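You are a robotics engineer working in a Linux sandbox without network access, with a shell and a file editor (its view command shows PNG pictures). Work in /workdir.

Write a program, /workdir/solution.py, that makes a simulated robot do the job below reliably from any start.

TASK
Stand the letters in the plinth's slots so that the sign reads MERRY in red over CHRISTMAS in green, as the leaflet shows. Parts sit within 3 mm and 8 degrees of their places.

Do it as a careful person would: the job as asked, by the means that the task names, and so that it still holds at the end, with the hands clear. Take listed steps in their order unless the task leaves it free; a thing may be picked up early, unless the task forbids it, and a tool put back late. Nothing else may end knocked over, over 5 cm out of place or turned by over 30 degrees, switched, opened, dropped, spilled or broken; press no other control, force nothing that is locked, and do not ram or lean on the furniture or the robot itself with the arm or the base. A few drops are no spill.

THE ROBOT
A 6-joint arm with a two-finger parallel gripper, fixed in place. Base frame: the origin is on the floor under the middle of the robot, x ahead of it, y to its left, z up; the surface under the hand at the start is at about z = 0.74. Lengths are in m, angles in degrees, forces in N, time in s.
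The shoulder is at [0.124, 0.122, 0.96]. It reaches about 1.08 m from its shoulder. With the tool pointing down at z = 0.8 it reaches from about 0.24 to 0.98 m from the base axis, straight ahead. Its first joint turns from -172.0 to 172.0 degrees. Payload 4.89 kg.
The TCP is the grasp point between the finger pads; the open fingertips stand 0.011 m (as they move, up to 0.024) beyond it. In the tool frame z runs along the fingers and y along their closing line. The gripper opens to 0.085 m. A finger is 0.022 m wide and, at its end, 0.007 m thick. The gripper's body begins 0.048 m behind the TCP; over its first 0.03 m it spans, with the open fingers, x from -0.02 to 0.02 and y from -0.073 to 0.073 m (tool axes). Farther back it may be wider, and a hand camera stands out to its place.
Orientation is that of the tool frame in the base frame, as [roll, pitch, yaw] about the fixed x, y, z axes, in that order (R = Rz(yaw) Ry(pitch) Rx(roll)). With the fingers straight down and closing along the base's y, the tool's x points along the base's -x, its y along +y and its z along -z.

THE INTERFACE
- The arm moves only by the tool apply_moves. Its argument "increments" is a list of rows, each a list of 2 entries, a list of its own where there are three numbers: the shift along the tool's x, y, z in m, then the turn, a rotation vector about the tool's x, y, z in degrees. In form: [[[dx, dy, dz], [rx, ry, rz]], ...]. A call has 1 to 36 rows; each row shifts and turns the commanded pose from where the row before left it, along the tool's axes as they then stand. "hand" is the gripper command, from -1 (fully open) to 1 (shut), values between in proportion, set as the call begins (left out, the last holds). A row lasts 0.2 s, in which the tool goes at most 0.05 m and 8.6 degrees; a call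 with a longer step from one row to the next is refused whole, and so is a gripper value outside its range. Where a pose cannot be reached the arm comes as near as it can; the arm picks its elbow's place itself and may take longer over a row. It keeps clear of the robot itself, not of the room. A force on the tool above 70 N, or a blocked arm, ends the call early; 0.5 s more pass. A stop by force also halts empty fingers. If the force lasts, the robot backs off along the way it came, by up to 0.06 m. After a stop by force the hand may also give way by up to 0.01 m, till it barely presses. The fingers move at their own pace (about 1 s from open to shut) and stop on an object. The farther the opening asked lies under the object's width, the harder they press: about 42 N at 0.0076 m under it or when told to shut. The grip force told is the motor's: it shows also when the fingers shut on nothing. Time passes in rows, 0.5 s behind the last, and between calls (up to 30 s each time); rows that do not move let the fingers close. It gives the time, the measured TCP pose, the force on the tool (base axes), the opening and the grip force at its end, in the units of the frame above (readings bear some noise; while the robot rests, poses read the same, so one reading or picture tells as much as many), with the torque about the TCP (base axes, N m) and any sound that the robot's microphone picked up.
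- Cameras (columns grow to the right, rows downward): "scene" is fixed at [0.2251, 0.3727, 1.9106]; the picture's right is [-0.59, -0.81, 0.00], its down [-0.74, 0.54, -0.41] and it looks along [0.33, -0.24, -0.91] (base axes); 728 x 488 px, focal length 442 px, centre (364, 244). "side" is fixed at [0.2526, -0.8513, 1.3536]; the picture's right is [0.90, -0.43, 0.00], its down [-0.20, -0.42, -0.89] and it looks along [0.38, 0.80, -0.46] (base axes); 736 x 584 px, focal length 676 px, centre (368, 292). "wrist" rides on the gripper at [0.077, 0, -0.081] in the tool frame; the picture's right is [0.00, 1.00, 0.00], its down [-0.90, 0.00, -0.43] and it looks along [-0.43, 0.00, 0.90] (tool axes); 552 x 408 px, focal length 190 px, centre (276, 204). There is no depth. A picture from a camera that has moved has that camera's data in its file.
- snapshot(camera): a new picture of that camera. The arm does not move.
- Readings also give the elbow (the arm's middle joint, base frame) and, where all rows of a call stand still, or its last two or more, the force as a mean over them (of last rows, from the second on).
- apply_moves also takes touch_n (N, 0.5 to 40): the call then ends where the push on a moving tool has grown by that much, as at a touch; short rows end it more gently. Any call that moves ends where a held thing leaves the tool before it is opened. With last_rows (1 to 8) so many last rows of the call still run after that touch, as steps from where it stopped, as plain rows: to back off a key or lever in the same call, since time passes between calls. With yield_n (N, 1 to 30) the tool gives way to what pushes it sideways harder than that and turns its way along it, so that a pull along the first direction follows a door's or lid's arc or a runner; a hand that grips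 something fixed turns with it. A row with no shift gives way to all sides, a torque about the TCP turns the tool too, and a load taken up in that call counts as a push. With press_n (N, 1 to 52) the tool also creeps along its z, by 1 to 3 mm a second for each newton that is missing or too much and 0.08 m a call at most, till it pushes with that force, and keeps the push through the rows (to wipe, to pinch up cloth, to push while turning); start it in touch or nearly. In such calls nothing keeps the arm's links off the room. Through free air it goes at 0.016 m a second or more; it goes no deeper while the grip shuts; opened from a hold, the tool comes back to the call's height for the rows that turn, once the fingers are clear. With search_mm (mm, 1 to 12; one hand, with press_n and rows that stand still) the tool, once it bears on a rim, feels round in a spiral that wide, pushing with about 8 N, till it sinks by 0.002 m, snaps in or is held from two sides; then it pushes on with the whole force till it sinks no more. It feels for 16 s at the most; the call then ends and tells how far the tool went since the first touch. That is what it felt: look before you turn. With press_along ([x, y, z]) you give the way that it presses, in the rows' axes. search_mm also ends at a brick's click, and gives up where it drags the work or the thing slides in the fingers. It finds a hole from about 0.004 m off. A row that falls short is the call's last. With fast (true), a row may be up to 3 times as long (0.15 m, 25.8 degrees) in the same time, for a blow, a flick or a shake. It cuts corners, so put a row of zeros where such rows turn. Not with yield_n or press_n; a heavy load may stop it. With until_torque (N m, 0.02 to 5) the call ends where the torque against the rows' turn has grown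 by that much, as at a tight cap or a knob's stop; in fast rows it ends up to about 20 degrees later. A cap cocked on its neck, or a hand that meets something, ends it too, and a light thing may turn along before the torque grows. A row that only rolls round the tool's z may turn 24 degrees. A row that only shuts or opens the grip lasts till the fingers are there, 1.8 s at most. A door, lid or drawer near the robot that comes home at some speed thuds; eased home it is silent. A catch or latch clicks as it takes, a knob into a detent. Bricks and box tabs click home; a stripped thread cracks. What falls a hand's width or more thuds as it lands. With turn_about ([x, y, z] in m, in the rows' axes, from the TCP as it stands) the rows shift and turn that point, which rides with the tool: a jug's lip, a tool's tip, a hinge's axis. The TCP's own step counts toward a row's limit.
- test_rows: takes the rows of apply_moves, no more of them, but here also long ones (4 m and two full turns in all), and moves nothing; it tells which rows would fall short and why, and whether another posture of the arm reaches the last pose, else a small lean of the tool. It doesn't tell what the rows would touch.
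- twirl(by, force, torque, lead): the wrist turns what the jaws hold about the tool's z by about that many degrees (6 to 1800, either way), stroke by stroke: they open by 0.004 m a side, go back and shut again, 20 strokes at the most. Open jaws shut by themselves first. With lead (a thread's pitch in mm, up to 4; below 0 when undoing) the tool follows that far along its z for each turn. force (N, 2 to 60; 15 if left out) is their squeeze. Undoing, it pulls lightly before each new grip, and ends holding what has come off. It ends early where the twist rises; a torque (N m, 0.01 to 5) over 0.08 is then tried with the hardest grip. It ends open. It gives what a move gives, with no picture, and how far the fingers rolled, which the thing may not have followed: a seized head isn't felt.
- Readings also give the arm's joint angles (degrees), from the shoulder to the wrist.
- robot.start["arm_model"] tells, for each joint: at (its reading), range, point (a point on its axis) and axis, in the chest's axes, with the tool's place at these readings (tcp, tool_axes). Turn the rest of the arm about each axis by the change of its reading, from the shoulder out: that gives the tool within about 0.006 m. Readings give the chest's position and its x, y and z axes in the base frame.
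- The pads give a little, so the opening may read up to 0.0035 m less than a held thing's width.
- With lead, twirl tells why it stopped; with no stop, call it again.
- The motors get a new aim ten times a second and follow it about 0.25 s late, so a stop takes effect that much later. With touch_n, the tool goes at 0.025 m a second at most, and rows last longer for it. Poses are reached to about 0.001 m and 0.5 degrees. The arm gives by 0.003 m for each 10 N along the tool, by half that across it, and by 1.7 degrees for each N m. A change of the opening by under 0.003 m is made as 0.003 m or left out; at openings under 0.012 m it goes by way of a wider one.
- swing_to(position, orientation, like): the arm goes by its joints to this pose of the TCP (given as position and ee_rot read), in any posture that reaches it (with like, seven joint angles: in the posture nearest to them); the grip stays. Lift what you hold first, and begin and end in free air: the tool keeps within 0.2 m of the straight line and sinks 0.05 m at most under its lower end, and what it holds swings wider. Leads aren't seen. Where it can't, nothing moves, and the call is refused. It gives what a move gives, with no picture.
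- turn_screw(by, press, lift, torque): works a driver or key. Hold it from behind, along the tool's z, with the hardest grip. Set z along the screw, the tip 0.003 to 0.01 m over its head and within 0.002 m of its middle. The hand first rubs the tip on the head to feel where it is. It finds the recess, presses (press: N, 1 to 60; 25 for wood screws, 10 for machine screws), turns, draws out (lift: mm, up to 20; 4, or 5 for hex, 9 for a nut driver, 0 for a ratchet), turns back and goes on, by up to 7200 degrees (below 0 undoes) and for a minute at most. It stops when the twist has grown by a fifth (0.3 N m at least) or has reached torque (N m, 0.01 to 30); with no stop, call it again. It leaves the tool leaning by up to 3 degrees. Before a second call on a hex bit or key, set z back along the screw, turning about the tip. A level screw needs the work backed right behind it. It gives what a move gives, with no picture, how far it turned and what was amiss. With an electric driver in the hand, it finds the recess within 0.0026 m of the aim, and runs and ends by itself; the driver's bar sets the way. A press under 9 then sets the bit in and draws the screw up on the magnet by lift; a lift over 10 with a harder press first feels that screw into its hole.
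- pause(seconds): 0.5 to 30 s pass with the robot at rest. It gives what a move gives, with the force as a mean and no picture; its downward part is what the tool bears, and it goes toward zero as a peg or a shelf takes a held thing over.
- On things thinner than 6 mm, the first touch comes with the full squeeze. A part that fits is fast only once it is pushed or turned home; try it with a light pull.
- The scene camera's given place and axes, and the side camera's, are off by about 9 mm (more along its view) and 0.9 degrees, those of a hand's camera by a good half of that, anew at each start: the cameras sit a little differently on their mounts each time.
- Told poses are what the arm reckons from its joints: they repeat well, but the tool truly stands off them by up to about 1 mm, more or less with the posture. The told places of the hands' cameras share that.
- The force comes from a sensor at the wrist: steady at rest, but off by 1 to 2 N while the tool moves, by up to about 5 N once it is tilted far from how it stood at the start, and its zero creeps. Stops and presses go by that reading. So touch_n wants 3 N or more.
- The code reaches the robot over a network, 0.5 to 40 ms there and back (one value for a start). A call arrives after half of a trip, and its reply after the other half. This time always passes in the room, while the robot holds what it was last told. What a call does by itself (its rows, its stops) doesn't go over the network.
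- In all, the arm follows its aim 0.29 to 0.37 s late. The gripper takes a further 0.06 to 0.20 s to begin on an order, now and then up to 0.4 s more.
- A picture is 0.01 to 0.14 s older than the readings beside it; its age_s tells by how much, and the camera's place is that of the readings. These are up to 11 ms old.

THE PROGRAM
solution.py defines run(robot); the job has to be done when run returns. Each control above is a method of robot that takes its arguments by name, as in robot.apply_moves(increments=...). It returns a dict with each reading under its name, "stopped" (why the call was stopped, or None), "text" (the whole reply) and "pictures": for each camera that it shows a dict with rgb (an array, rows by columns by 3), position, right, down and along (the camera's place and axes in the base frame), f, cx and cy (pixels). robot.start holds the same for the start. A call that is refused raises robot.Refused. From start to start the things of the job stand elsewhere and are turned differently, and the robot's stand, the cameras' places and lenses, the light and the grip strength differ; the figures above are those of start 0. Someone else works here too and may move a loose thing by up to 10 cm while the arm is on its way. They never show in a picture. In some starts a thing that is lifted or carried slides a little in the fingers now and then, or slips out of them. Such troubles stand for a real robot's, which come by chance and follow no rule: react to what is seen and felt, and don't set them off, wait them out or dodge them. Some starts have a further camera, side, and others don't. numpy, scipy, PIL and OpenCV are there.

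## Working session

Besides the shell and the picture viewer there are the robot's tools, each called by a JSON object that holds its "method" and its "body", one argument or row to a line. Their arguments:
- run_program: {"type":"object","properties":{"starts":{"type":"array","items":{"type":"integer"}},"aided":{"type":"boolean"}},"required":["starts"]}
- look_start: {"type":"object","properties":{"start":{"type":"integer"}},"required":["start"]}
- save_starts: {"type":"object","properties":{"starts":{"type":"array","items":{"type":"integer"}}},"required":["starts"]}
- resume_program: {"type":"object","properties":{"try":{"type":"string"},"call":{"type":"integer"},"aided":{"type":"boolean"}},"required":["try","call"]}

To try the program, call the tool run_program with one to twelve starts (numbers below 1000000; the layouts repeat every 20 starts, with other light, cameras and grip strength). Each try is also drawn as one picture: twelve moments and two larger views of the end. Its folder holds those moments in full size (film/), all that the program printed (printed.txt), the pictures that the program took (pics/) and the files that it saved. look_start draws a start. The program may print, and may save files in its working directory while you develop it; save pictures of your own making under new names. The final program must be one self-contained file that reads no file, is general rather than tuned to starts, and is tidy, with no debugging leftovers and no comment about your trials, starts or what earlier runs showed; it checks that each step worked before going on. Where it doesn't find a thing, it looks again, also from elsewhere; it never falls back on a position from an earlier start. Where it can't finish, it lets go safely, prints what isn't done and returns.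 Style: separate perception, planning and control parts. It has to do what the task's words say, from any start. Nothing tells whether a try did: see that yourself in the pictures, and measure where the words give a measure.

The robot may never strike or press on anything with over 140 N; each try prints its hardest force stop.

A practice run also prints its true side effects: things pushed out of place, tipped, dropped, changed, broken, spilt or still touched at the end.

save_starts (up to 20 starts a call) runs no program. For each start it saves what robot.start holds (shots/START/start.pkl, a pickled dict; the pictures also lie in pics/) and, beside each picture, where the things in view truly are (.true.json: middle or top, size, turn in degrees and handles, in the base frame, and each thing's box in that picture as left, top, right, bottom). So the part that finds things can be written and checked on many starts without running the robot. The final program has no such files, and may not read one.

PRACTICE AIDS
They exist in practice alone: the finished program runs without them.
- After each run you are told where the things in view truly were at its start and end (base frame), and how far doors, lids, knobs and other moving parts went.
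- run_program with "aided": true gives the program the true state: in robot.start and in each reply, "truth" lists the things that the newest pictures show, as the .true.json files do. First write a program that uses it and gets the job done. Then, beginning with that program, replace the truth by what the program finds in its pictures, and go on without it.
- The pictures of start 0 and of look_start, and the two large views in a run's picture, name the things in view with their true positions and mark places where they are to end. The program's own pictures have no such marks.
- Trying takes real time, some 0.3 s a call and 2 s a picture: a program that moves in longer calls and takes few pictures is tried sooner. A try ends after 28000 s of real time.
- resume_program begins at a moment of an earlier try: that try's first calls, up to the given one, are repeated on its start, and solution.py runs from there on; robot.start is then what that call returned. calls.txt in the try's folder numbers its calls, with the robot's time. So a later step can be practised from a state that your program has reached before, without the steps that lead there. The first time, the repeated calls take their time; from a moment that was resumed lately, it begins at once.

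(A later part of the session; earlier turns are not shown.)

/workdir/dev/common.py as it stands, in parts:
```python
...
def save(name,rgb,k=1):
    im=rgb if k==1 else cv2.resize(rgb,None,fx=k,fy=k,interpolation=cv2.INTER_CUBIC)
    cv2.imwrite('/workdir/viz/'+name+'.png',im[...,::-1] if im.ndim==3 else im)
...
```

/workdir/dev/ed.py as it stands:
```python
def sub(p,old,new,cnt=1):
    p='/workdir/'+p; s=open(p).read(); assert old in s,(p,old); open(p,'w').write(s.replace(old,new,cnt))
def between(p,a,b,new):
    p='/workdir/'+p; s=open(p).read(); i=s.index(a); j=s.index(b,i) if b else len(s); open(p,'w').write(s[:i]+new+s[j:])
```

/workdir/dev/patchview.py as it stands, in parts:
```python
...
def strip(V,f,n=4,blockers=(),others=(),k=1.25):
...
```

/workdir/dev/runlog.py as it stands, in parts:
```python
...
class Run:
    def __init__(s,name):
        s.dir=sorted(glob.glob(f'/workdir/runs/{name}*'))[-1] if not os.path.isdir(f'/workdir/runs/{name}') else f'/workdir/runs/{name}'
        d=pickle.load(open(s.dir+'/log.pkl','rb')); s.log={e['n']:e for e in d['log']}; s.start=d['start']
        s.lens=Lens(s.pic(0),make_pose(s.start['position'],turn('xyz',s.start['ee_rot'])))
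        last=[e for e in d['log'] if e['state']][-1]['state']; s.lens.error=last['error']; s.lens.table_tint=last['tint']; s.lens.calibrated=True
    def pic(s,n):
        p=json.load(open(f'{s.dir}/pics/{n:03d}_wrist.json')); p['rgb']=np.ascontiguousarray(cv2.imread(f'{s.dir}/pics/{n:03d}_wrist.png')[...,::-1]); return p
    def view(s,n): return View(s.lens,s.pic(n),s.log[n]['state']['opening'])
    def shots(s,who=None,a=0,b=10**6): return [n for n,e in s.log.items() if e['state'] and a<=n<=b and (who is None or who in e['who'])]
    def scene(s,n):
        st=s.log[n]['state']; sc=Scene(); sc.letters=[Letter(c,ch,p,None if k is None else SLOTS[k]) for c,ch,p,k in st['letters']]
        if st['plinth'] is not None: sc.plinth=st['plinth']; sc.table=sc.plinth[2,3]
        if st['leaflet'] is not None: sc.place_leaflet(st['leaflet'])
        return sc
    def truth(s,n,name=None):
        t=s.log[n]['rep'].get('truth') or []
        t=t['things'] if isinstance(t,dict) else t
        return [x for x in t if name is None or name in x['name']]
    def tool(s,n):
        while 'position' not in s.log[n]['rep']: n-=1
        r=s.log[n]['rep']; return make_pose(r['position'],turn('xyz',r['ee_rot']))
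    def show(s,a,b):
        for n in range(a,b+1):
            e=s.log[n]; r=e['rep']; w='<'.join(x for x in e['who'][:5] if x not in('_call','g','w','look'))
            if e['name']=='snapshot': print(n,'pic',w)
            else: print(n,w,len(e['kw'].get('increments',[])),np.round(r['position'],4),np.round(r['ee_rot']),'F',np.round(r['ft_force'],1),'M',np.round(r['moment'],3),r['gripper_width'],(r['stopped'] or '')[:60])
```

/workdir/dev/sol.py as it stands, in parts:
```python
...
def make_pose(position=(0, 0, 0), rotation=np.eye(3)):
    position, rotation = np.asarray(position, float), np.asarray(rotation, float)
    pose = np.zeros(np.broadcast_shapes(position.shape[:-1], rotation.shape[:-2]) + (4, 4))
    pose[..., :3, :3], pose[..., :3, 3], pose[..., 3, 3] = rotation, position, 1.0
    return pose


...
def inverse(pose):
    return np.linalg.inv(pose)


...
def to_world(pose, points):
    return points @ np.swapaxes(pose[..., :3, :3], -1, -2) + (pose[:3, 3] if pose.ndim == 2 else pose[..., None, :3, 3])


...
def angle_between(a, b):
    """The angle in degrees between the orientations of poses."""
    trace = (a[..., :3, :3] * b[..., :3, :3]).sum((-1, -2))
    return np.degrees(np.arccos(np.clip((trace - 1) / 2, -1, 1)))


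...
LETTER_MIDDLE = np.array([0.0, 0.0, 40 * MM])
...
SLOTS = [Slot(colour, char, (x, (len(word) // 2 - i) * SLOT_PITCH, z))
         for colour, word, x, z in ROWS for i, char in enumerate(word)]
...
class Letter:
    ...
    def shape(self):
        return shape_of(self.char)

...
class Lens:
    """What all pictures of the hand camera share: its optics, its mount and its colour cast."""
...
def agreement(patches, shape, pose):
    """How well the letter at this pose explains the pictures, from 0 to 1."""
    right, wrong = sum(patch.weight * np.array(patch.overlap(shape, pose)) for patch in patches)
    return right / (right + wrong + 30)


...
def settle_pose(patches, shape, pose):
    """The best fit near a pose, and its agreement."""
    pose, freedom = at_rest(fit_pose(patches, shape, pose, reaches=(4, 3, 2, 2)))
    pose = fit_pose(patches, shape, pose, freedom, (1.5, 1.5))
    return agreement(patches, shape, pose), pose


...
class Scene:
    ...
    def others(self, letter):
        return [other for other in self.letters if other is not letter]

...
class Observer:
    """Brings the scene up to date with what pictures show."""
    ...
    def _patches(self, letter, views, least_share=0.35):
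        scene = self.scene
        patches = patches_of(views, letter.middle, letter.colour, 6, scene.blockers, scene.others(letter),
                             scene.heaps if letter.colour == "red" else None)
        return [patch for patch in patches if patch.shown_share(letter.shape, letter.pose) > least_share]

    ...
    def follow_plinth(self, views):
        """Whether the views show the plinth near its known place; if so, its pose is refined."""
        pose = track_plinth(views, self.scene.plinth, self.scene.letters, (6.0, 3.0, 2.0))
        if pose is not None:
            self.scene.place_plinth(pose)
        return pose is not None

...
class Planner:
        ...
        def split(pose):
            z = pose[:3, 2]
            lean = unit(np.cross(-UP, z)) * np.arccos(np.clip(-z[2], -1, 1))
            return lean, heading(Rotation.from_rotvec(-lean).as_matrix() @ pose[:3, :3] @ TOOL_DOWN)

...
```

```bash
cd /workdir/dev; export OMP_NUM_THREADS=1 OPENBLAS_NUM_THREADS=1
cat > t12.py <<'E'
from runlog import *
for name in sys.argv[1:]:
  R=Run(name); print(name)
  for n,e in R.log.items():
    if 'feel_home' in e['who']:
        m=[k for k in R.shots('_hover',n-8,n)][-1]; c,ch,g,w,_=R.log[m]['state']['held']; r=e['rep']
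        t=[x for x in R.truth(m,f'{c} letter {ch.lower()}') if np.linalg.norm(np.array(x['centre'])-R.tool(m)[:3,3])<0.06]; p=R.truth(m,'plinth')
        a,b=R.tool(n-1),R.tool(n); s=''
        if t and p:
            pl=make_pose([*p[0]['centre'][:2],0.74],R.log[m]['state']['plinth'][:3,:3]); L=np.array(t[0]['centre'])+(a-R.tool(m))[:3,3]
            d=min((L-to_world(pl,np.array(sl.middle)) for sl in SLOTS),key=lambda v:np.linalg.norm(v[:2])); s=f"true off {(d[:2]*1000).round(1)} tilt {t[0]['tilt']}"
        print(n,c[0]+ch,s,'moved',((b-a)[:3,3]*1000).round(1),'since touch',np.round(np.array(r.get('the tool went since the first touch',[0,0,0]))*1000,1),'F',r['ft_force'],'dt',round(r['time_s']-R.log[n-1]['rep']['time_s'],1),'rot',round(angle_between(a,b),1),r['stopped'][18:40])
E
python3 t12.py 010_start2 010_start3; python3 - <<'E'
from runlog import *
R=Run('010_start3'); R.show(417,434)
E
```

```text
010_start2
91 rM true off [-0.6  0.3] tilt 0 moved [ -1.2   1.6 -18.1] since touch [-1.5  1.4  0.2] F [0.9, -0.5, 0.7] dt 8.9 rot 1.4 it sank and bears agai
113 rE true off [-0.3  0.1] tilt 0 moved [ -0.2   1.4 -18.2] since touch [-0.3  1.6  0.3] F [0.3, -0.9, 0.0] dt 8.3 rot 1.5 it sank and bears agai
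134 rR true off [-1.   0.8] tilt 0 moved [ -0.7  -1.7 -18.2] since touch [-1.1 -1.1  0.3] F [0.3, 0.1, 0.9] dt 7.3 rot 1.7 it sank and bears agai
417 follow<_take<carry_out 7 [0.696  0.2114 0.8217] [-180.    0.   94.] F [ 0.2  0.  -0.3] M [0.01 0.03 0.04] 0.0299 
418 set_opening<_take<carry_out 2 [0.6959 0.2114 0.8217] [-180.    0.   94.] F [-0.4  0.  -0.3] M [ 0.04  0.08 -0.02] 0.0123 
419 set_opening<_take<carry_out 1 [0.6959 0.2114 0.8217] [-180.    0.   94.] F [-0.4  0.  -0.2] M [ 0.05  0.09 -0.01] 0.0123 
420 pic _take<carry_out<_advance
421 follow<_lift<_take<carry_out 8 [0.6958 0.2116 0.8262] [-180.    0.   94.] F [-3.1 -0.2  5.2] M [-0.03  0.14 -0.15] 0.0123 stopped in row 3: the force on the tool changed by as much a
422 relax<_lift<_take<carry_out 4 [0.6956 0.2114 0.826 ] [-180.    0.   94.] F [2.3 1.8 1.1] M [ 0.09 -0.13 -0.03] 0.0123 
423 follow<_lift<_take<carry_out 7 [0.6956 0.2115 0.827 ] [-180.    0.   93.] F [-1.   0.   1.4] M [-0.03  0.02 -0.03] 0.0123 stopped in row 2: the force on the tool changed by as much a
424 relax<_lift<_take<carry_out 4 [0.6956 0.2115 0.8268] [-180.    0.   93.] F [-0.6 -0.2  1.5] M [-0.05  0.01 -0.05] 0.0123 
425 follow<_lift<_take<carry_out 2 [0.6957 0.2085 0.8267] [-180.   -3.   93.] F [ 1.1  0.6 -0.6] M [-0.16  0.01 -0.07] 0.0123 
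426 follow<_lift<_take<carry_out 6 [0.6956 0.2082 0.8282] [-180.   -3.   93.] F [-0.8  0.4  2.3] M [-0.15  0.1  -0.07] 0.0123 stopped in row 2: the force on the tool changed by as much a
427 relax<_lift<_take<carry_out 4 [0.6954 0.208  0.828 ] [-180.   -3.   93.] F [ 1.4  1.3 -0.1] M [-0.09  0.   -0.06] 0.0123 
428 follow<_lift<_take<carry_out 2 [0.6957 0.2111 0.8278] [-180.   -0.   93.] F [-1.3 -0.7 -0.3] M [-0.03  0.17 -0.05] 0.0121 
429 follow<_lift<_take<carry_out 6 [0.6956 0.2113 0.8308] [-180.   -0.   93.] F [-1.5 -0.2  3. ] M [-0.01  0.14 -0.09] 0.0121 stopped in row 2: the force on the tool changed by as much a
430 relax<_lift<_take<carry_out 4 [0.6957 0.2116 0.8304] [-180.    0.   93.] F [ 2.4 -1.5 -0.4] M [-0.08 -0.09 -0.02] 0.0121 
431 follow<_lift<_take<carry_out 3 [0.6953 0.2114 0.8224] [-180.   -0.   94.] F [0.2 0.1 3.1] M [-0.05 -0.09 -0.08] 0.0123 
432 set_opening<_take<carry_out 2 [0.6954 0.2115 0.8212] [-180.   -0.   94.] F [ 0.1  0.5 -0.6] M [-0.05  0.03  0.04] 0.0299 
433 follow<_take<carry_out 5 [0.6954 0.2112 0.8571] [180.   0.  94.] F [ 0.5  0.6 -0.8] M [-0.06  0.08  0.01] 0.0299 
434 set_opening<_visit<_views_of<search 2 [0.6954 0.2113 0.8571] [180.   0.  94.] F [ 0.5  0.7 -0.8] M [-0.08  0.08  0.01] 0.0 Traceback (most recent call last):
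  File "/workdir/dev/t12.py", line 12, in <module>
    print(n,c[0]+ch,s,'moved',((b-a)[:3,3]*1000).round(1),'since touch',np.round(np.array(r.get('the tool went since the first touch',[0,0,0]))*1000,1),'F',r['ft_force'],'dt',round(r['time_s']-R.log[n-1]['rep']['time_s'],1),'rot',round(angle_between(a,b),1),r['stopped'][18:40])
                                                                                                                                                                                                                                                                  ~~~~~~~~~~~~^^^^^^^
TypeError: 'NoneType' object is not subscriptable
```

```bash
cd /workdir/dev; export OMP_NUM_THREADS=1 OPENBLAS_NUM_THREADS=1
cat > t13.py <<'E'
from runlog import *
import glob
W=[]
for d in sorted(glob.glob('/workdir/runs/010_*')):
    R=Run(os.path.basename(d)); ns=R.shots('check_sign'); ns=[n for n in ns if n<ns[0]+24 and '_views_of' in R.log[n]['who']]
    V=[R.view(n) for n in ns]; sc=R.scene(ns[-1]); O=Observer(sc); O.follow_plinth(V); out=[]
    for L in sc.letters:
        if not L.slot: continue
        P=O._patches(L,V); a0=agreement(P,L.shape,L.pose); s,pose=settle_pose(P,L.shape,L.pose); dd=np.linalg.norm(to_world(pose,L.shape.core)-to_world(L.pose,L.shape.core),axis=1)*1000
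        out.append(f'{L.char}{len(P)} {a0:.2f}/{s:.2f} {dd.mean():.1f}/{dd.max():.1f} {angle_between(pose,L.pose):.0f}')
    print(d[-6:],' | '.join(out))
    for n,e in R.log.items():
        if '_lift' in e['who'] and R.log[n-1]['name']=='snapshot': W.append(e['rep']['ft_force'][2]-R.log[n-2]['rep'].get('mean force',R.log[n-2]['rep']['ft_force'])[2])
print(np.round(np.sort(W),1))
E
python3 t13.py
cat > t11.py <<'E'
from runlog import *
def tl(R,n,c,ch,near):
    t=R.truth(n,f'{c} letter {ch.lower()}'); t=[x for x in t if np.linalg.norm(np.array(x['centre'])-near)<0.04]
    return t[0] if t else None
for name in sys.argv[1:]:
  R=Run(name); out=''; flag=False; print(name)
  for n in R.shots()+[None]:
    e=R.log[n] if n else None; h=e['state']['held'] if n else None
    if n is None or (h and e['who'][1]=='_take'):
        if flag: print(out)
        if n is None: break
        out=f'{n} {h[0][0]}{h[1]} w{h[3]*1000:.0f}'; flag=False
    if not h: continue
    c,ch,g,w,seen=h; tool=R.tool(n); P=tool@inverse(g); mid=to_world(P,np.array([0,0,0.0365])); t=tl(R,n,c,ch,mid)
    if t is None: out+=' | none'; continue
    d=(np.array(t['centre'])-mid)@tool[:3,:3]*1000; dt=t['tilt']-np.degrees(np.arccos(np.clip(P[2,2],-1,1)))
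    out+=f" | {d.round(1)} tilt {dt:.0f}"; flag|=np.abs(d).max()>1.9 or abs(dt)>2.5
E
python3 t11.py 010_start{1,2,3,4,5,6}
```

```text
010_start1
010_start2
010_start3
010_start4
205 rR w12 | [ 0.8 -0.1 -2. ] tilt 0 | [ 0.8 -0.4 -1.8] tilt -0
010_start5
010_start6Traceback (most recent call last):
  File "/workdir/dev/t13.py", line 6, in <module>
    V=[R.view(n) for n in ns]; sc=R.scene(ns[-1]); O=Observer(sc); O.follow_plinth(V); out=[]
       ~~~~~~^^^
  File "/workdir/dev/runlog.py", line 13, in view
    def view(s,n): return View(s.lens,s.pic(n),s.log[n]['state']['opening'])
                                      ~~~~~^^^
  File "/workdir/dev/runlog.py", line 12, in pic
    p=json.load(open(f'{s.dir}/pics/{n:03d}_wrist.json')); p['rgb']=np.ascontiguousarray(cv2.imread(f'{s.dir}/pics/{n:03d}_wrist.png')[...,::-1]); return p
                ~~~~^^^^^^^^^^^^^^^^^^^^^^^^^^^^^^^^^^^^
FileNotFoundError: [Errno 2] No such file or directory: '/workdir/runs/010_start1/pics/403_wrist.json'
```

```bash
cd /workdir; ls runs/010_start1/pics | wc -l; ls runs/010_start1/pics | tail -4; ls runs/010_start1/pics | grep png | tr '\n' ' ' | sed 's/_wrist.png//g'; du -sh runs; df -h /workdir | tail -1
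```

```text
286
468_wrist.json
468_wrist.png
470_wrist.json
470_wrist.png
000_scene.png 000_side.png 000 003 006 008 010 013 015 018 020 023 025 028 030 033 035 037 040 042 044 047 049 051 054 056 058 061 063 066 068 071 073 075 078 081 083 086 088 091 093 099 103 107 109 118 120 124 128 132 134 142 144 148 152 156 158 166 168 171 176 179 181 189 191 196 200 204 206 214 216 220 222 225 229 233 235 243 245 250 254 257 264 266 269 273 277 279 287 289 293 297 301 303 310 312 316 320 323 325 333 335 337 339 342 346 350 352 360 362 365 369 372 374 382 384 388 392 396 398 405 407 410 415 418 420 427 429 433 437 440 442 449 452 454 456 458 460 462 464 466 468 470 1.5G	runs
/dev/vda        252G  3.2G   78G   4% /
```

```bash
cd /workdir/dev; export OMP_NUM_THREADS=1 OPENBLAS_NUM_THREADS=1; python3 - <<'E'
from ed import *
sub('dev/runlog.py',"        s.lens=Lens(","""        files=sorted(int(os.path.basename(f).split('_')[0]) for f in glob.glob(s.dir+'/pics/*_wrist.json')); shots=[n for n,e in s.log.items() if e['name']=='snapshot']
        s.file=dict(zip([0]+shots,files)); assert len(files)==len(shots)+1,(len(files),len(shots))
        s.lens=Lens(""")
sub('dev/runlog.py',"    def pic(s,n):\n","    def pic(s,n):\n        n=s.file[n]\n")
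E
python3 t13.py; sed -n '1,12p' ../runs/010_start1/calls.txt; wc -l ../runs/010_start1/calls.txt
```

```text
start1 M6 0.94/0.95 1.0/1.1 0 | E5 0.95/0.96 0.6/0.7 1 | R5 0.96/0.97 0.7/0.9 1 | R5 0.94/0.96 1.0/1.0 0 | Y6 0.94/0.95 0.4/0.4 0 | C5 0.94/0.95 0.5/0.6 1 | H5 0.93/0.93 0.9/0.9 0 | R4 0.94/0.95 0.6/0.8 1 | I5 0.89/0.88 2.3/2.3 2 | S6 0.95/0.95 0.6/0.6 1 | T6 0.95/0.94 1.0/1.0 0 | M6 0.92/0.92 0.9/0.9 1 | A6 0.91/0.91 0.7/0.9 1 | S6 0.94/0.95 0.8/0.8 1
start2 M6 0.96/0.96 0.8/0.8 0 | E5 0.96/0.96 0.7/0.7 0 | R6 0.96/0.96 0.3/0.4 1 | R6 0.95/0.96 0.4/0.6 1 | Y6 0.94/0.95 0.3/0.5 1 | C5 0.95/0.96 0.5/0.5 0 | H5 0.91/0.91 1.1/1.1 0 | R6 0.92/0.92 0.9/0.9 0 | I5 0.88/0.88 2.2/2.3 5 | S6 0.93/0.93 0.8/0.9 0 | T6 0.93/0.93 1.1/1.1 0 | M6 0.89/0.89 1.4/1.4 0 | A5 0.89/0.89 0.7/0.7 0 | S6 0.94/0.93 0.5/0.6 1
start3 M6 0.94/0.95 0.8/0.8 0 | E5 0.94/0.95 0.5/0.6 0 | R6 0.95/0.96 0.9/1.0 1 | R5 0.93/0.95 0.9/1.2 2 | Y6 0.94/0.94 0.5/0.6 0 | C5 0.94/0.94 0.5/0.5 0 | H5 0.90/0.90 1.0/1.0 0 | R6 0.91/0.91 1.3/1.3 0 | I5 0.78/0.78 2.8/2.8 7 | S6 0.91/0.90 1.1/1.1 0 | T6 0.89/0.90 1.5/1.6 1 | M6 0.85/0.84 1.7/1.7 0 | A5 0.87/0.87 0.6/0.8 1 | S5 0.92/0.92 0.5/0.6 0
start4 M6 0.95/0.96 1.0/1.0 0 | E5 0.96/0.96 0.7/0.7 0 | R5 0.97/0.97 0.5/0.5 0 | R5 0.96/0.97 0.7/0.8 1 | Y6 0.96/0.96 0.5/0.6 0 | C5 0.96/0.96 0.5/0.6 1 | H5 0.94/0.94 1.2/1.2 0 | R5 0.94/0.93 1.2/1.2 1 | I4 0.88/0.90 1.7/1.8 5 | S6 0.95/0.94 0.8/0.8 1 | T6 0.94/0.95 1.0/1.1 0 | M6 0.93/0.93 1.3/1.3 0 | A6 0.92/0.92 0.7/0.9 1 | S6 0.94/0.94 0.8/0.8 0
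start5 M6 0.95/0.96 0.8/0.8 0 | E5 0.96/0.96 0.7/0.8 1 | R5 0.96/0.97 0.5/0.5 0 | R5 0.96/0.97 0.7/0.7 0 | Y6 0.94/0.95 0.5/0.5 0 | C5 0.96/0.96 0.5/0.5 1 | H5 0.94/0.94 1.0/1.0 0 | R6 0.95/0.95 1.0/1.0 0 | I4 0.89/0.88 1.7/1.7 1 | S6 0.95/0.95 0.7/0.8 1 | T6 0.95/0.95 0.9/1.0 0 | M6 0.93/0.93 1.3/1.3 0 | A5 0.93/0.92 0.8/1.1 2 | S5 0.95/0.95 0.6/0.6 0
start6 M6 0.97/0.97 0.4/0.4 0 | E5 0.97/0.97 0.1/0.2 0 | R5 0.98/0.98 0.5/0.5 0 | R5 0.97/0.98 0.4/0.4 0 | Y6 0.95/0.95 0.6/0.6 0 | C5 0.96/0.97 0.3/0.3 0 | H5 0.94/0.94 0.7/0.8 0 | R6 0.94/0.94 0.6/0.6 0 | I6 0.89/0.89 1.2/1.3 3 | S6 0.95/0.95 0.5/0.5 0 | T6 0.93/0.94 0.9/0.9 0 | M5 0.94/0.94 1.2/1.2 0 | A4 0.92/0.92 0.8/0.9 1 | S6 0.95/0.95 0.5/0.5 0
[-2.2 -1.8 -1.8 -1.7 -1.6 -1.5 -1.5 -1.5 -1.4 -1.4 -1.4 -1.3 -1.3 -1.3 -1.2 -1.2 -1.2 -1.2 -1.2 -1.2 -1.1 -1.1 -1.1 -1.1 -1.1 -1.1 -1.1 -1.1 -1.1 -1.1 -1.1 -1.  -1.  -1.  -1.  -1.  -1.  -1.  -1.
 -1.  -1.  -0.9 -0.9 -0.9 -0.9 -0.9 -0.9 -0.9 -0.8 -0.8 -0.8 -0.8 -0.8 -0.8 -0.8 -0.7 -0.7 -0.7 -0.7 -0.7 -0.7 -0.7 -0.6 -0.6 -0.6 -0.6 -0.6 -0.6 -0.6 -0.6 -0.5 -0.5 -0.5 -0.5 -0.5 -0.4 -0.3 -0.3
 -0.3 -0.2 -0.2 -0.1 -0.1 -0.   0.   0.   0.2  0.2  0.8  5.5]
1 2.1 s apply_moves
2 4.9 s apply_moves
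3 4.9 s snapshot
4 6.7 s apply_moves
5 6.7 s snapshot
6 8.6 s apply_moves
7 8.7 s snapshot
8 11.4 s apply_moves
9 11.4 s snapshot
10 13.1 s apply_moves
11 13.1 s snapshot
12 17.0 s apply_moves
423 ../runs/010_start1/calls.txt
```

```bash
cd /workdir/dev; export OMP_NUM_THREADS=1 OPENBLAS_NUM_THREADS=1
cat > t14.py <<'E'
from runlog import *
from patchview import strip
rows=[]
for name,ch in (('010_start3','I'),('010_start3','M'),('010_start1','I')):
    R=Run(name); ns=R.shots('check_sign'); ns=[n for n in ns if n<ns[0]+24 and '_views_of' in R.log[n]['who']]
    V=[R.view(n) for n in ns]; sc=R.scene(ns[-1]); O=Observer(sc); O.follow_plinth(V)
    for L in sc.letters:
        if L.slot and L.colour=='green' and L.char==ch:
            P=O._patches(L,V); s,pose=settle_pose(P,L.shape,L.pose); print(ch,(to_world(pose,LETTER_MIDDLE)-L.middle)*1000)
            rows.append(strip(V,L,4,sc.blockers,sc.others(L),k=1.1))
save('a',np.vstack(rows))
R=Run('008_start0'); R.show(1019,1024)
E
python3 t14.py
```

```text
I [ 0.3007 -0.1264  2.7137]
M [0.0901 0.0271 1.7395]
I [-0.461  -0.2578  2.188 ]
1019 set_opening<_take<carry_out 1 [0.5969 0.1121 0.8212] [-180.   -0.  -79.] F [ 1.   0.5 -0.2] M [-0.09 -0.03 -0.11] 0.0131 
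1020 pic _take<carry_out<_advance
1021 follow<_take<carry_out 5 [0.5959 0.1119 0.8515] [179.   0. -79.] F [  0.   -0.4 -12.6] M [-0.01  0.62 -0.24] 0.0131 
1022 follow<go<_carry<_hover 14 [0.5975 0.112  0.9055] [179.   0. -90.] F [  0.2   0.3 -12.2] M [-0.1   0.63 -0.15] 0.0125 
1023 pic _hover<_insert<carry_out
1024 follow<go<_carry<_put_down 7 [0.4218 0.1896 0.8423] [-179.   -1.  -90.] F [ 6.  -5.5  0.5] M [-0.27 -0.21  0.06] 0.012 
```

View /workdir/viz/a.png

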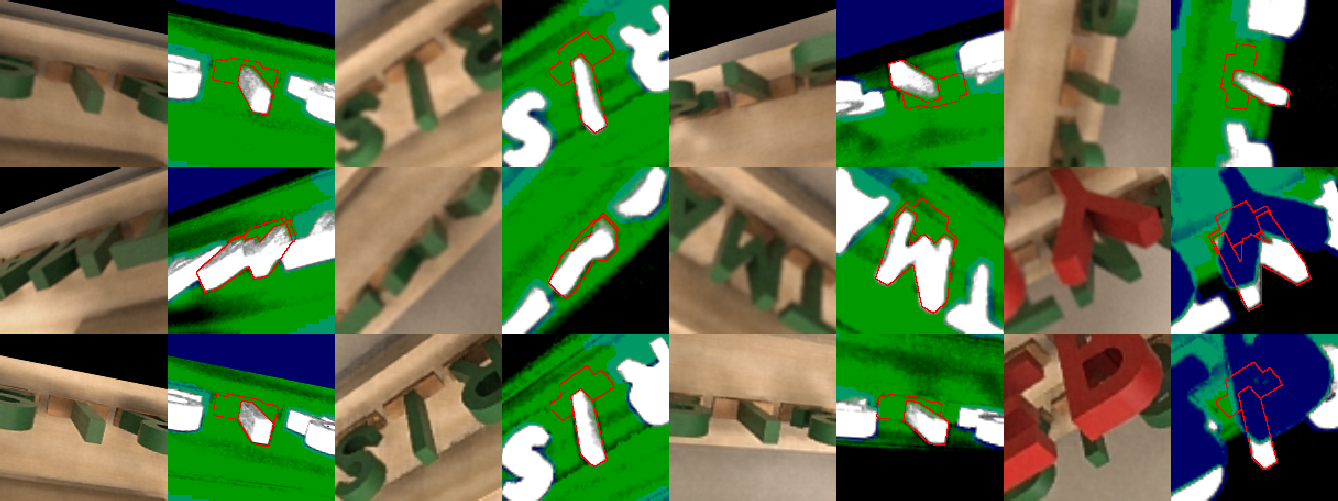

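```bash
cd /workdir; ls; wc -l src/*; cat src/a_head.py src/b_parts.py
```

```text
build.sh
dbg.sh
dev
pics
runs
shots
solution.py
src
start0
viz
   132 src/a_head.py
   274 src/b_parts.py
   298 src/c_view.py
   330 src/d1_letters.py
   281 src/d2_scene.py
   239 src/e_plan.py
   335 src/f_grasp.py
   107 src/g_arm.py
   104 src/h1_lookout.py
   163 src/h2_handler.py
    84 src/z_main.py
  2347 total
"""Stands the letters of a MERRY CHRISTMAS sign in the slots of its plinth.

The hand camera surveys the table and is calibrated on the plinth's slots. Each letter is found by
fitting its shape to the pictures, taken by its faces and pushed home, in the leaflet's order.
A letter that lies down or is awkward to reach is first stood up on a free spot.
"""

import itertools
from collections import Counter
from contextlib import suppress
from dataclasses import dataclass, replace
from functools import cached_property, lru_cache

import cv2
import numpy as np
from scipy import ndimage
from scipy.optimize import least_squares, linear_sum_assignment
from scipy.spatial import ConvexHull
from scipy.spatial.transform import Rotation

# ======================================================================================
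# Geometry
# ======================================================================================

MM = 0.001
UP = np.array([0.0, 0.0, 1.0])
TOOL_DOWN = np.diag([-1.0, 1.0, -1.0])


def dot(a, b):
    return (a * b).sum(-1)


def unit(v):
    return v / np.maximum(np.linalg.norm(v, axis=-1, keepdims=True), 1e-12)


def turn(axis, degrees):
    return Rotation.from_euler(axis, degrees, degrees=True).as_matrix()


def make_pose(position=(0, 0, 0), rotation=np.eye(3)):
    position, rotation = np.asarray(position, float), np.asarray(rotation, float)
    pose = np.zeros(np.broadcast_shapes(position.shape[:-1], rotation.shape[:-2]) + (4, 4))
    pose[..., :3, :3], pose[..., :3, 3], pose[..., 3, 3] = rotation, position, 1.0
    return pose


def twist_pose(twist):
    """The pose given by a shift and a rotation vector in radians."""
    return make_pose(twist[:3], Rotation.from_rotvec(twist[3:]).as_matrix())


def inverse(pose):
    return np.linalg.inv(pose)


def shifted(pose, shift):
    """The pose moved along the base axes."""
    return make_pose(shift) @ pose


def to_world(pose, points):
    return points @ np.swapaxes(pose[..., :3, :3], -1, -2) + (pose[:3, 3] if pose.ndim == 2 else pose[..., None, :3, 3])


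def to_local(pose, points):
    return (points - pose[:3, 3]) @ pose[:3, :3]


def angle_between(a, b):
    """The angle in degrees between the orientations of poses."""
    trace = (a[..., :3, :3] * b[..., :3, :3]).sum((-1, -2))
    return np.degrees(np.arccos(np.clip((trace - 1) / 2, -1, 1)))


def distance_between(a, b):
    return np.linalg.norm(a[..., :3, 3] - b[..., :3, 3], axis=-1)


def heading(pose):
    return np.degrees(np.arctan2(pose[1, 0], pose[0, 0]))


def grid(*axes):
    """All combinations of the values along the axes, one a row."""
    return np.stack(np.meshgrid(*axes, indexing="ij"), -1).reshape(-1, len(axes)).astype(float)


def steps(low, high, step):
    """Evenly spaced values from low to high, at most a step apart."""
    return np.linspace(low, high, int(np.ceil((high - low) / step - 1e-9)) + 1)


@dataclass
class Box:
    pose: np.ndarray
    half: np.ndarray

    @staticmethod
    def between(frame, low, high):
        low, high = np.array(low, float), np.array(high, float)
        return Box(frame @ make_pose((low + high) / 2), (high - low) / 2)

    @property
    def corners(self):
        return to_world(self.pose, grid(*[(-h, h) for h in self.half]))

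    def distance(self, points):
        out = np.abs(to_local(self.pose, points)) - self.half
        return np.linalg.norm(np.maximum(out, 0), axis=-1) + np.minimum(out.max(-1), 0)

    def _crossing(self, eye, rays):
        """How far along each ray it enters the box, and whether it meets the box at all."""
        origin, rays = to_local(self.pose, eye), rays @ self.pose[:3, :3] + 1e-12
        near, far = -np.inf, np.inf
        for k in range(3):
            a, b = (-self.half[k] - origin[k]) / rays[..., k], (self.half[k] - origin[k]) / rays[..., k]
            near, far = np.maximum(near, np.minimum(a, b)), np.minimum(far, np.maximum(a, b))
        return near, (near < far) & (far > 0)

    def hides(self, eye, points):
        """Whether the box lies between the eye and each point."""
        near, meets = self._crossing(eye, points - eye)
        return meets & (near < 1)

    def entry_height(self, eye, rays):
        """The height at which each ray meets the box, or -1."""
        near, meets = self._crossing(eye, rays)
        return np.where(meets, eye[2] + near * rays[..., 2], -1.0)


# ======================================================================================
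# The shapes of the parts and of the hand
# ======================================================================================

# A letter's frame: x along the reading direction, y from its front to its back, z up from the tenon's end.
LETTER_HEIGHT = 73 * MM
THICKNESS = 12 * MM
TENON = 14 * MM
BAR_TOP = 19 * MM
BAR_HALF = 20 * MM
TENON_HALF = 11 * MM
STROKE = 8 * MM
LETTER_MIDDLE = np.array([0.0, 0.0, 40 * MM])
ABOUT_FACE = make_pose(rotation=turn("z", 180))

# The sign's rows, each with its place in the plinth's frame: x to the back, z up from the table.
ROWS = (("red", "MERRY", 40 * MM, 82 * MM), ("green", "CHRISTMAS", -36 * MM, 26 * MM))
SPARES = (("red", "O"), ("green", "N"))
SLOT_PITCH = 46 * MM
SLOT_HALF = np.array([6.3 * MM, 11.2 * MM])
PLINTH_BLOCKS = (((-0.062, -0.215, 0.0), (0.062, 0.215, 0.026)), ((0.018, -0.123, 0.0), (0.062, 0.123, 0.082)))
HOLDER_HEIGHT = 20 * MM

# The leaflet's frame lies in the middle of its lower edge, with x to the back.
LEAFLET_HALF = 0.21
LEAFLET_HEIGHT = 0.265
LEAFLET_RUN = 0.15
LEAFLET_DEPTH = 0.193
TABLE_GUESS = 0.74


@dataclass(frozen=True)
class Slot:
    colour: str
    char: str
    middle: tuple

    def __str__(self):
        return f"{self.colour} {self.char}"

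    def seat(self, plinth):
        """The pose of a letter that is home in this slot."""
        return plinth @ make_pose(np.array(self.middle) - TENON * UP, turn("z", -90))

    def seats(self, plinth):
        """The poses in which the letter reads rightly in this slot."""
        return [self.seat(plinth)] + [self.seat(plinth) @ ABOUT_FACE] * (self.char in MIRROR_SAME)


SLOTS = [Slot(colour, char, (x, (len(word) // 2 - i) * SLOT_PITCH, z))
         for colour, word, x, z in ROWS for i, char in enumerate(word)]
INVENTORY = [(slot.colour, slot.char) for slot in SLOTS] + list(SPARES)
ALPHABETS = {colour: sorted({char for paint, char in INVENTORY if paint == colour}) for colour, *_ in ROWS}


def plinth_boxes(plinth):
    return [Box.between(plinth, low, high) for low, high in PLINTH_BLOCKS]


def leaflet_boxes(leaflet):
    lean = np.degrees(np.arctan2(LEAFLET_RUN, LEAFLET_HEIGHT))
    board = leaflet @ make_pose(rotation=turn("y", lean))
    return [Box.between(board, (0, -LEAFLET_HALF, 0), (0.004, LEAFLET_HALF, np.hypot(LEAFLET_RUN, LEAFLET_HEIGHT))),
            Box.between(leaflet, (0, -LEAFLET_HALF, 0), (LEAFLET_DEPTH, LEAFLET_HALF, 0.003))]


def arc(x, z, rx, rz, first, last):
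    angles = np.radians(np.linspace(first, last, int(abs(last - first) / 10) + 2))
    return list(zip(x + rx * np.cos(angles), z + rz * np.sin(angles)))


# The centre lines of the strokes, in mm.
STROKES = {
    "A": [[(-16.1, 17.4), (0.3, 72.5)], [(16.1, 17.4), (-0.3, 72.5)], [(-10, 35), (10, 35)]],
    "C": [arc(1.3, 46, 14.5, 23, 36, 324)],
    "E": [[(-10.8, 19), (-10.8, 73)], [(-11, 69), (16, 69)], [(-11, 46), (10.5, 46)], [(-11, 23), (16, 23)]],
    "H": [[(-12.3, 19), (-12.3, 73)], [(12.3, 19), (12.3, 73)], [(-12, 46), (12, 46)]],
    "I": [[(0, 19), (0, 73)]],
    "M": [[(-15, 19), (-15, 73)], [(15, 19), (15, 73)], [(-15, 71.5), (0.9, 33.2)], [(15, 71.5), (-0.9, 33.2)]],
    "N": [[(-12.3, 19), (-12.3, 73)], [(12.3, 19), (12.3, 73)], [(-12, 71), (12, 21)]],
    "O": [arc(0, 46, 14, 23, 0, 370)],
    "R": [[(-11.5, 19), (-11.5, 73)], [(-11.5, 69)] + arc(0, 57, 12, 12, 90, -90) + [(-11.5, 45)],
          [(1.5, 44.5), (13.7, 19)]],
    "S": [arc(0.3, 57.5, 12.2, 11.5, 15, 270) + arc(0, 34.5, 12.2, 11.5, 90, -160)[1:]],
    "T": [[(0, 19), (0, 70)], [(-17.5, 69), (17.5, 69)]],
    "Y": [[(0, 19), (0, 46)], [(0, 44.5), (-15.5, 72.5)], [(0, 44.5), (15.5, 72.5)]],
}
MIRROR_SAME = "AHIMOTY"


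BASE_OUTLINE = np.array([(-TENON_HALF, 0), (TENON_HALF, 0), (TENON_HALF, TENON), (BAR_HALF, TENON), (BAR_HALF, BAR_TOP),
                         (-BAR_HALF, BAR_TOP), (-BAR_HALF, TENON), (-TENON_HALF, TENON)])


def on_layers(flat, layers=(-THICKNESS / 2, THICKNESS / 2)):
    """Points (x, z) of a letter's plane, repeated at each of these y."""
    return np.vstack([np.insert(flat, 1, y, axis=1) for y in layers])


def along_outlines(outlines, step):
    """Evenly spaced points on closed outlines, with the direction at each."""
    points, along = [], []
    for outline in outlines:
        closed = np.vstack([outline, outline[:1]])
        run = np.r_[0, np.cumsum(np.linalg.norm(np.diff(closed, axis=0), axis=1))]
        at = np.arange(step / 2, run[-1], step)
        points.append(np.stack([np.interp(at, run, closed[:, k]) for k in (0, 1)], 1))
        along.append(unit(np.diff(closed, axis=0))[np.searchsorted(run, at) - 1])
    return np.vstack(points), np.vstack(along)


def prism_edges(outlines):
    """Points and directions along every edge of a prism that can show as its contour."""
    flat, along = along_outlines(outlines, 2.5 * MM)
    across = on_layers(np.vstack(outlines), (-3.5 * MM, 0.0, 3.5 * MM))
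    return (np.vstack([on_layers(flat), across]),
            np.vstack([on_layers(along, (0.0, 0.0)), np.tile([0.0, 1.0, 0.0], (len(across), 1))]))


class Shape:
    """The outline of a letter, as distance fields and as points on its edges."""

    CELL = 0.25 * MM
    ORIGIN = np.array([-32 * MM, -12 * MM])
    SIZE = (388, 257)

    def __init__(self, char):
        paint = self._draw(STROKES[char])
        wood = cv2.fillPoly(np.zeros_like(paint), [np.round(self._cells(BASE_OUTLINE)).astype(np.int32)], 1)
        self.paint_field, self.solid_field = self._field(paint), self._field(paint | wood)
        found, _ = cv2.findContours(paint, cv2.RETR_LIST, cv2.CHAIN_APPROX_NONE)
        self.outlines = [cv2.approxPolyDP(c, 1.1, True)[:, 0] * self.CELL + self.ORIGIN for c in found if len(c) > 40]
        self.paint_edges, self.wood_edges = prism_edges(self.outlines), prism_edges([BASE_OUTLINE])
        flat = grid(steps(-20 * MM, 20 * MM, 3 * MM), steps(BAR_TOP + MM, LETTER_HEIGHT - MM, 3 * MM))
        self.core = on_layers(flat[self.flat_distance(flat, self.paint_field) < 0], (-3 * MM, 3 * MM))

    def _cells(self, points):
        return (points - self.ORIGIN) / self.CELL

    def _draw(self, strokes):
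        mask = np.zeros(self.SIZE, np.uint8)
        for stroke in strokes:
            line = np.array(stroke, float) * MM
            along = unit(np.diff(line, axis=0))
            side = unit(np.vstack([along[:1], along]) + np.vstack([along, along[-1:]]))[:, ::-1] * [1, -1]
            left, right = line + side * (STROKE - self.CELL) / 2, line - side * (STROKE - self.CELL) / 2
            for i in range(len(line) - 1):
                quad = self._cells(np.array([left[i], left[i + 1], right[i + 1], right[i]]))
                cv2.fillPoly(mask, [np.round(quad * 16).astype(np.int32)], 1, shift=4)
        height = np.arange(self.SIZE[0]) * self.CELL + self.ORIGIN[1]
        mask[(height < BAR_TOP - 1e-6) | (height > LETTER_HEIGHT + 1e-6)] = 0
        return mask

    def _field(self, mask):
        return (ndimage.distance_transform_edt(mask == 0) - ndimage.distance_transform_edt(mask)) * self.CELL

    def flat_distance(self, points, field):
        """The distance of points (x, z) in the letter's plane from the outline; below zero inside."""
        cells = self._cells(points)
        inside = np.clip(np.round(cells), 0, [self.SIZE[1] - 1, self.SIZE[0] - 1]).astype(int)
        beyond = np.abs(cells - inside).max(-1)
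        return field[inside[..., 1], inside[..., 0]] + beyond * (beyond > 0.5) * self.CELL

    def distance(self, points):
        flat = self.flat_distance(points[..., ::2], self.solid_field)
        off = np.abs(points[..., 1]) - THICKNESS / 2
        return np.hypot(np.maximum(flat, 0), np.maximum(off, 0)) + np.minimum(np.maximum(flat, off), 0)

    @cached_property
    def skin(self):
        """Points that cover the whole letter, for tests of contact."""
        flat = np.vstack([BASE_OUTLINE, *self.outlines, along_outlines(self.outlines + [BASE_OUTLINE], 7 * MM)[0]])
        return on_layers(flat[np.unique(np.round(flat / (4 * MM)), axis=0, return_index=True)[1]])

    @cached_property
    def rests(self):
        """The orientations, but for a turn about the vertical, in which it stands, lies flat or lies on an edge."""
        flat = np.vstack([BASE_OUTLINE, *self.outlines])
        hull = ConvexHull(flat)
        rolls = [np.degrees(np.arctan2(normal[0], -normal[1])) for normal, (a, b) in zip(hull.equations, hull.simplices)
                 if np.linalg.norm(flat[a] - flat[b]) > 24 * MM]
        return [np.eye(3), turn("x", 90), turn("x", -90)] + [turn("y", roll) for roll in rolls]


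@lru_cache(None)
def shape_of(char):
    return Shape(char)


@dataclass(eq=False)
class Letter:
    colour: str
    char: str
    pose: np.ndarray
    slot: Slot = None  # that it is home in
    views: tuple = ()  # that show it in this pose
    staged: bool = False  # whether it has been put on a free spot

    def __str__(self):
        return f"{self.colour} {self.char}"

    @property
    def shape(self):
        return shape_of(self.char)

    @property
    def middle(self):
        return to_world(self.pose, LETTER_MIDDLE)

    @property
    def corners(self):
        return to_world(self.pose, grid((-BAR_HALF, BAR_HALF), (-THICKNESS / 2, THICKNESS / 2), (0, LETTER_HEIGHT)))

    @property
    def tilt(self):
        return np.degrees(np.arccos(np.clip(self.pose[2, 2], -1, 1)))

    def distance(self, points):
        return self.shape.distance(to_local(self.pose, points))

    def is_near(self, pose, shift, angle):
        return (np.linalg.norm(to_world(pose, LETTER_MIDDLE) - self.middle) < shift
                and angle_between(pose, self.pose) < angle)


class Hand:
    """The gripper at one opening, as balls in the tool frame."""

    PAD_HALF = 11 * MM
    PAD_LENGTH = 37.5 * MM
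    MAX_OPENING = 85 * MM

    def __init__(self, opening):
        h = opening / MM / 2
        swing = np.arcsin((h - 5.6) / 57.5)
        knuckle = -78.1 + 57.5 * np.cos(swing)
        tip = knuckle + 44.9
        crank = np.radians(33.5) - swing
        crank = (30.6 + 31.7 * np.cos(crank), -84 + 31.7 * np.sin(crank))
        outer = (h + 25, tip - 48.4)
        # Bars from one point (y, z) to another, with their radius and half their extent along x, in mm.
        bars = [((h + 3.5, tip - 3.5), (h + 3.5, tip - 35), 3.5, 11), ((h + 1, tip - 1), (h + 6, tip - 1), 1, 11),
                ((h + 10, tip - 9.5), (h + 10, tip - 38), 3.5, 8), ((h + 7.6, knuckle), outer, 6.5, 14),
                ((13.2, -78), (h + 7.6, knuckle), 6.5, 19.5), (outer, crank, 6.5, 16.5), ((30.6, -84), crank, 8, 8),
                ((0, -62), (27, -80), 14, 15)]
        balls = [(0, 0, z, 40) for z in (-125, -160, -200)] + [(81, 0, -98, 22), (55, 0, -115, 14), (-41, 0, -100, 25)]
        self.prisms = []
        for (a, b, radius, half), side in itertools.product(bars, (-1, 1)):
            pitch = max(1.7 * radius, 5.0)
            line = np.linspace(a, b, int(np.ceil(np.linalg.norm(np.subtract(a, b)) / pitch)) + 1)
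            across = steps(radius - half, half - radius, pitch if radius > 1 else 2 * half)
            balls += [(x, side * y, z, radius) for y, z in line for x in across]
            ring = radius * np.exp(2j * np.pi * np.arange(8) / 8) * 1.2
            self.prisms.append(np.array([(x, side * (y + r.real), z + r.imag)
                                         for y, z in (a, b) for r in ring for x in (-half, half)]) * MM)
        self.prisms.append(grid((-20, 20), (-25, 25), (-48, -85)) * MM)
        balls = np.array(balls, float) * MM
        self.centres, self.radii = balls[:, :3], balls[:, 3]
        self.is_pad = (np.abs(balls[:, 1]) - self.radii < opening / 2 + 0.1 * MM) & (balls[:, 2] > (tip - 38) * MM)
        self.tip = tip * MM

    def lowest(self, pose):
        return (to_world(pose, self.centres)[..., 2] - self.radii).min(-1)


@lru_cache(None)
def _hand_at(millimetres):
    return Hand(millimetres * MM)


def hand_at(opening):
    return _hand_at(int(round(np.clip(opening, 0, Hand.MAX_OPENING) / MM)))
```

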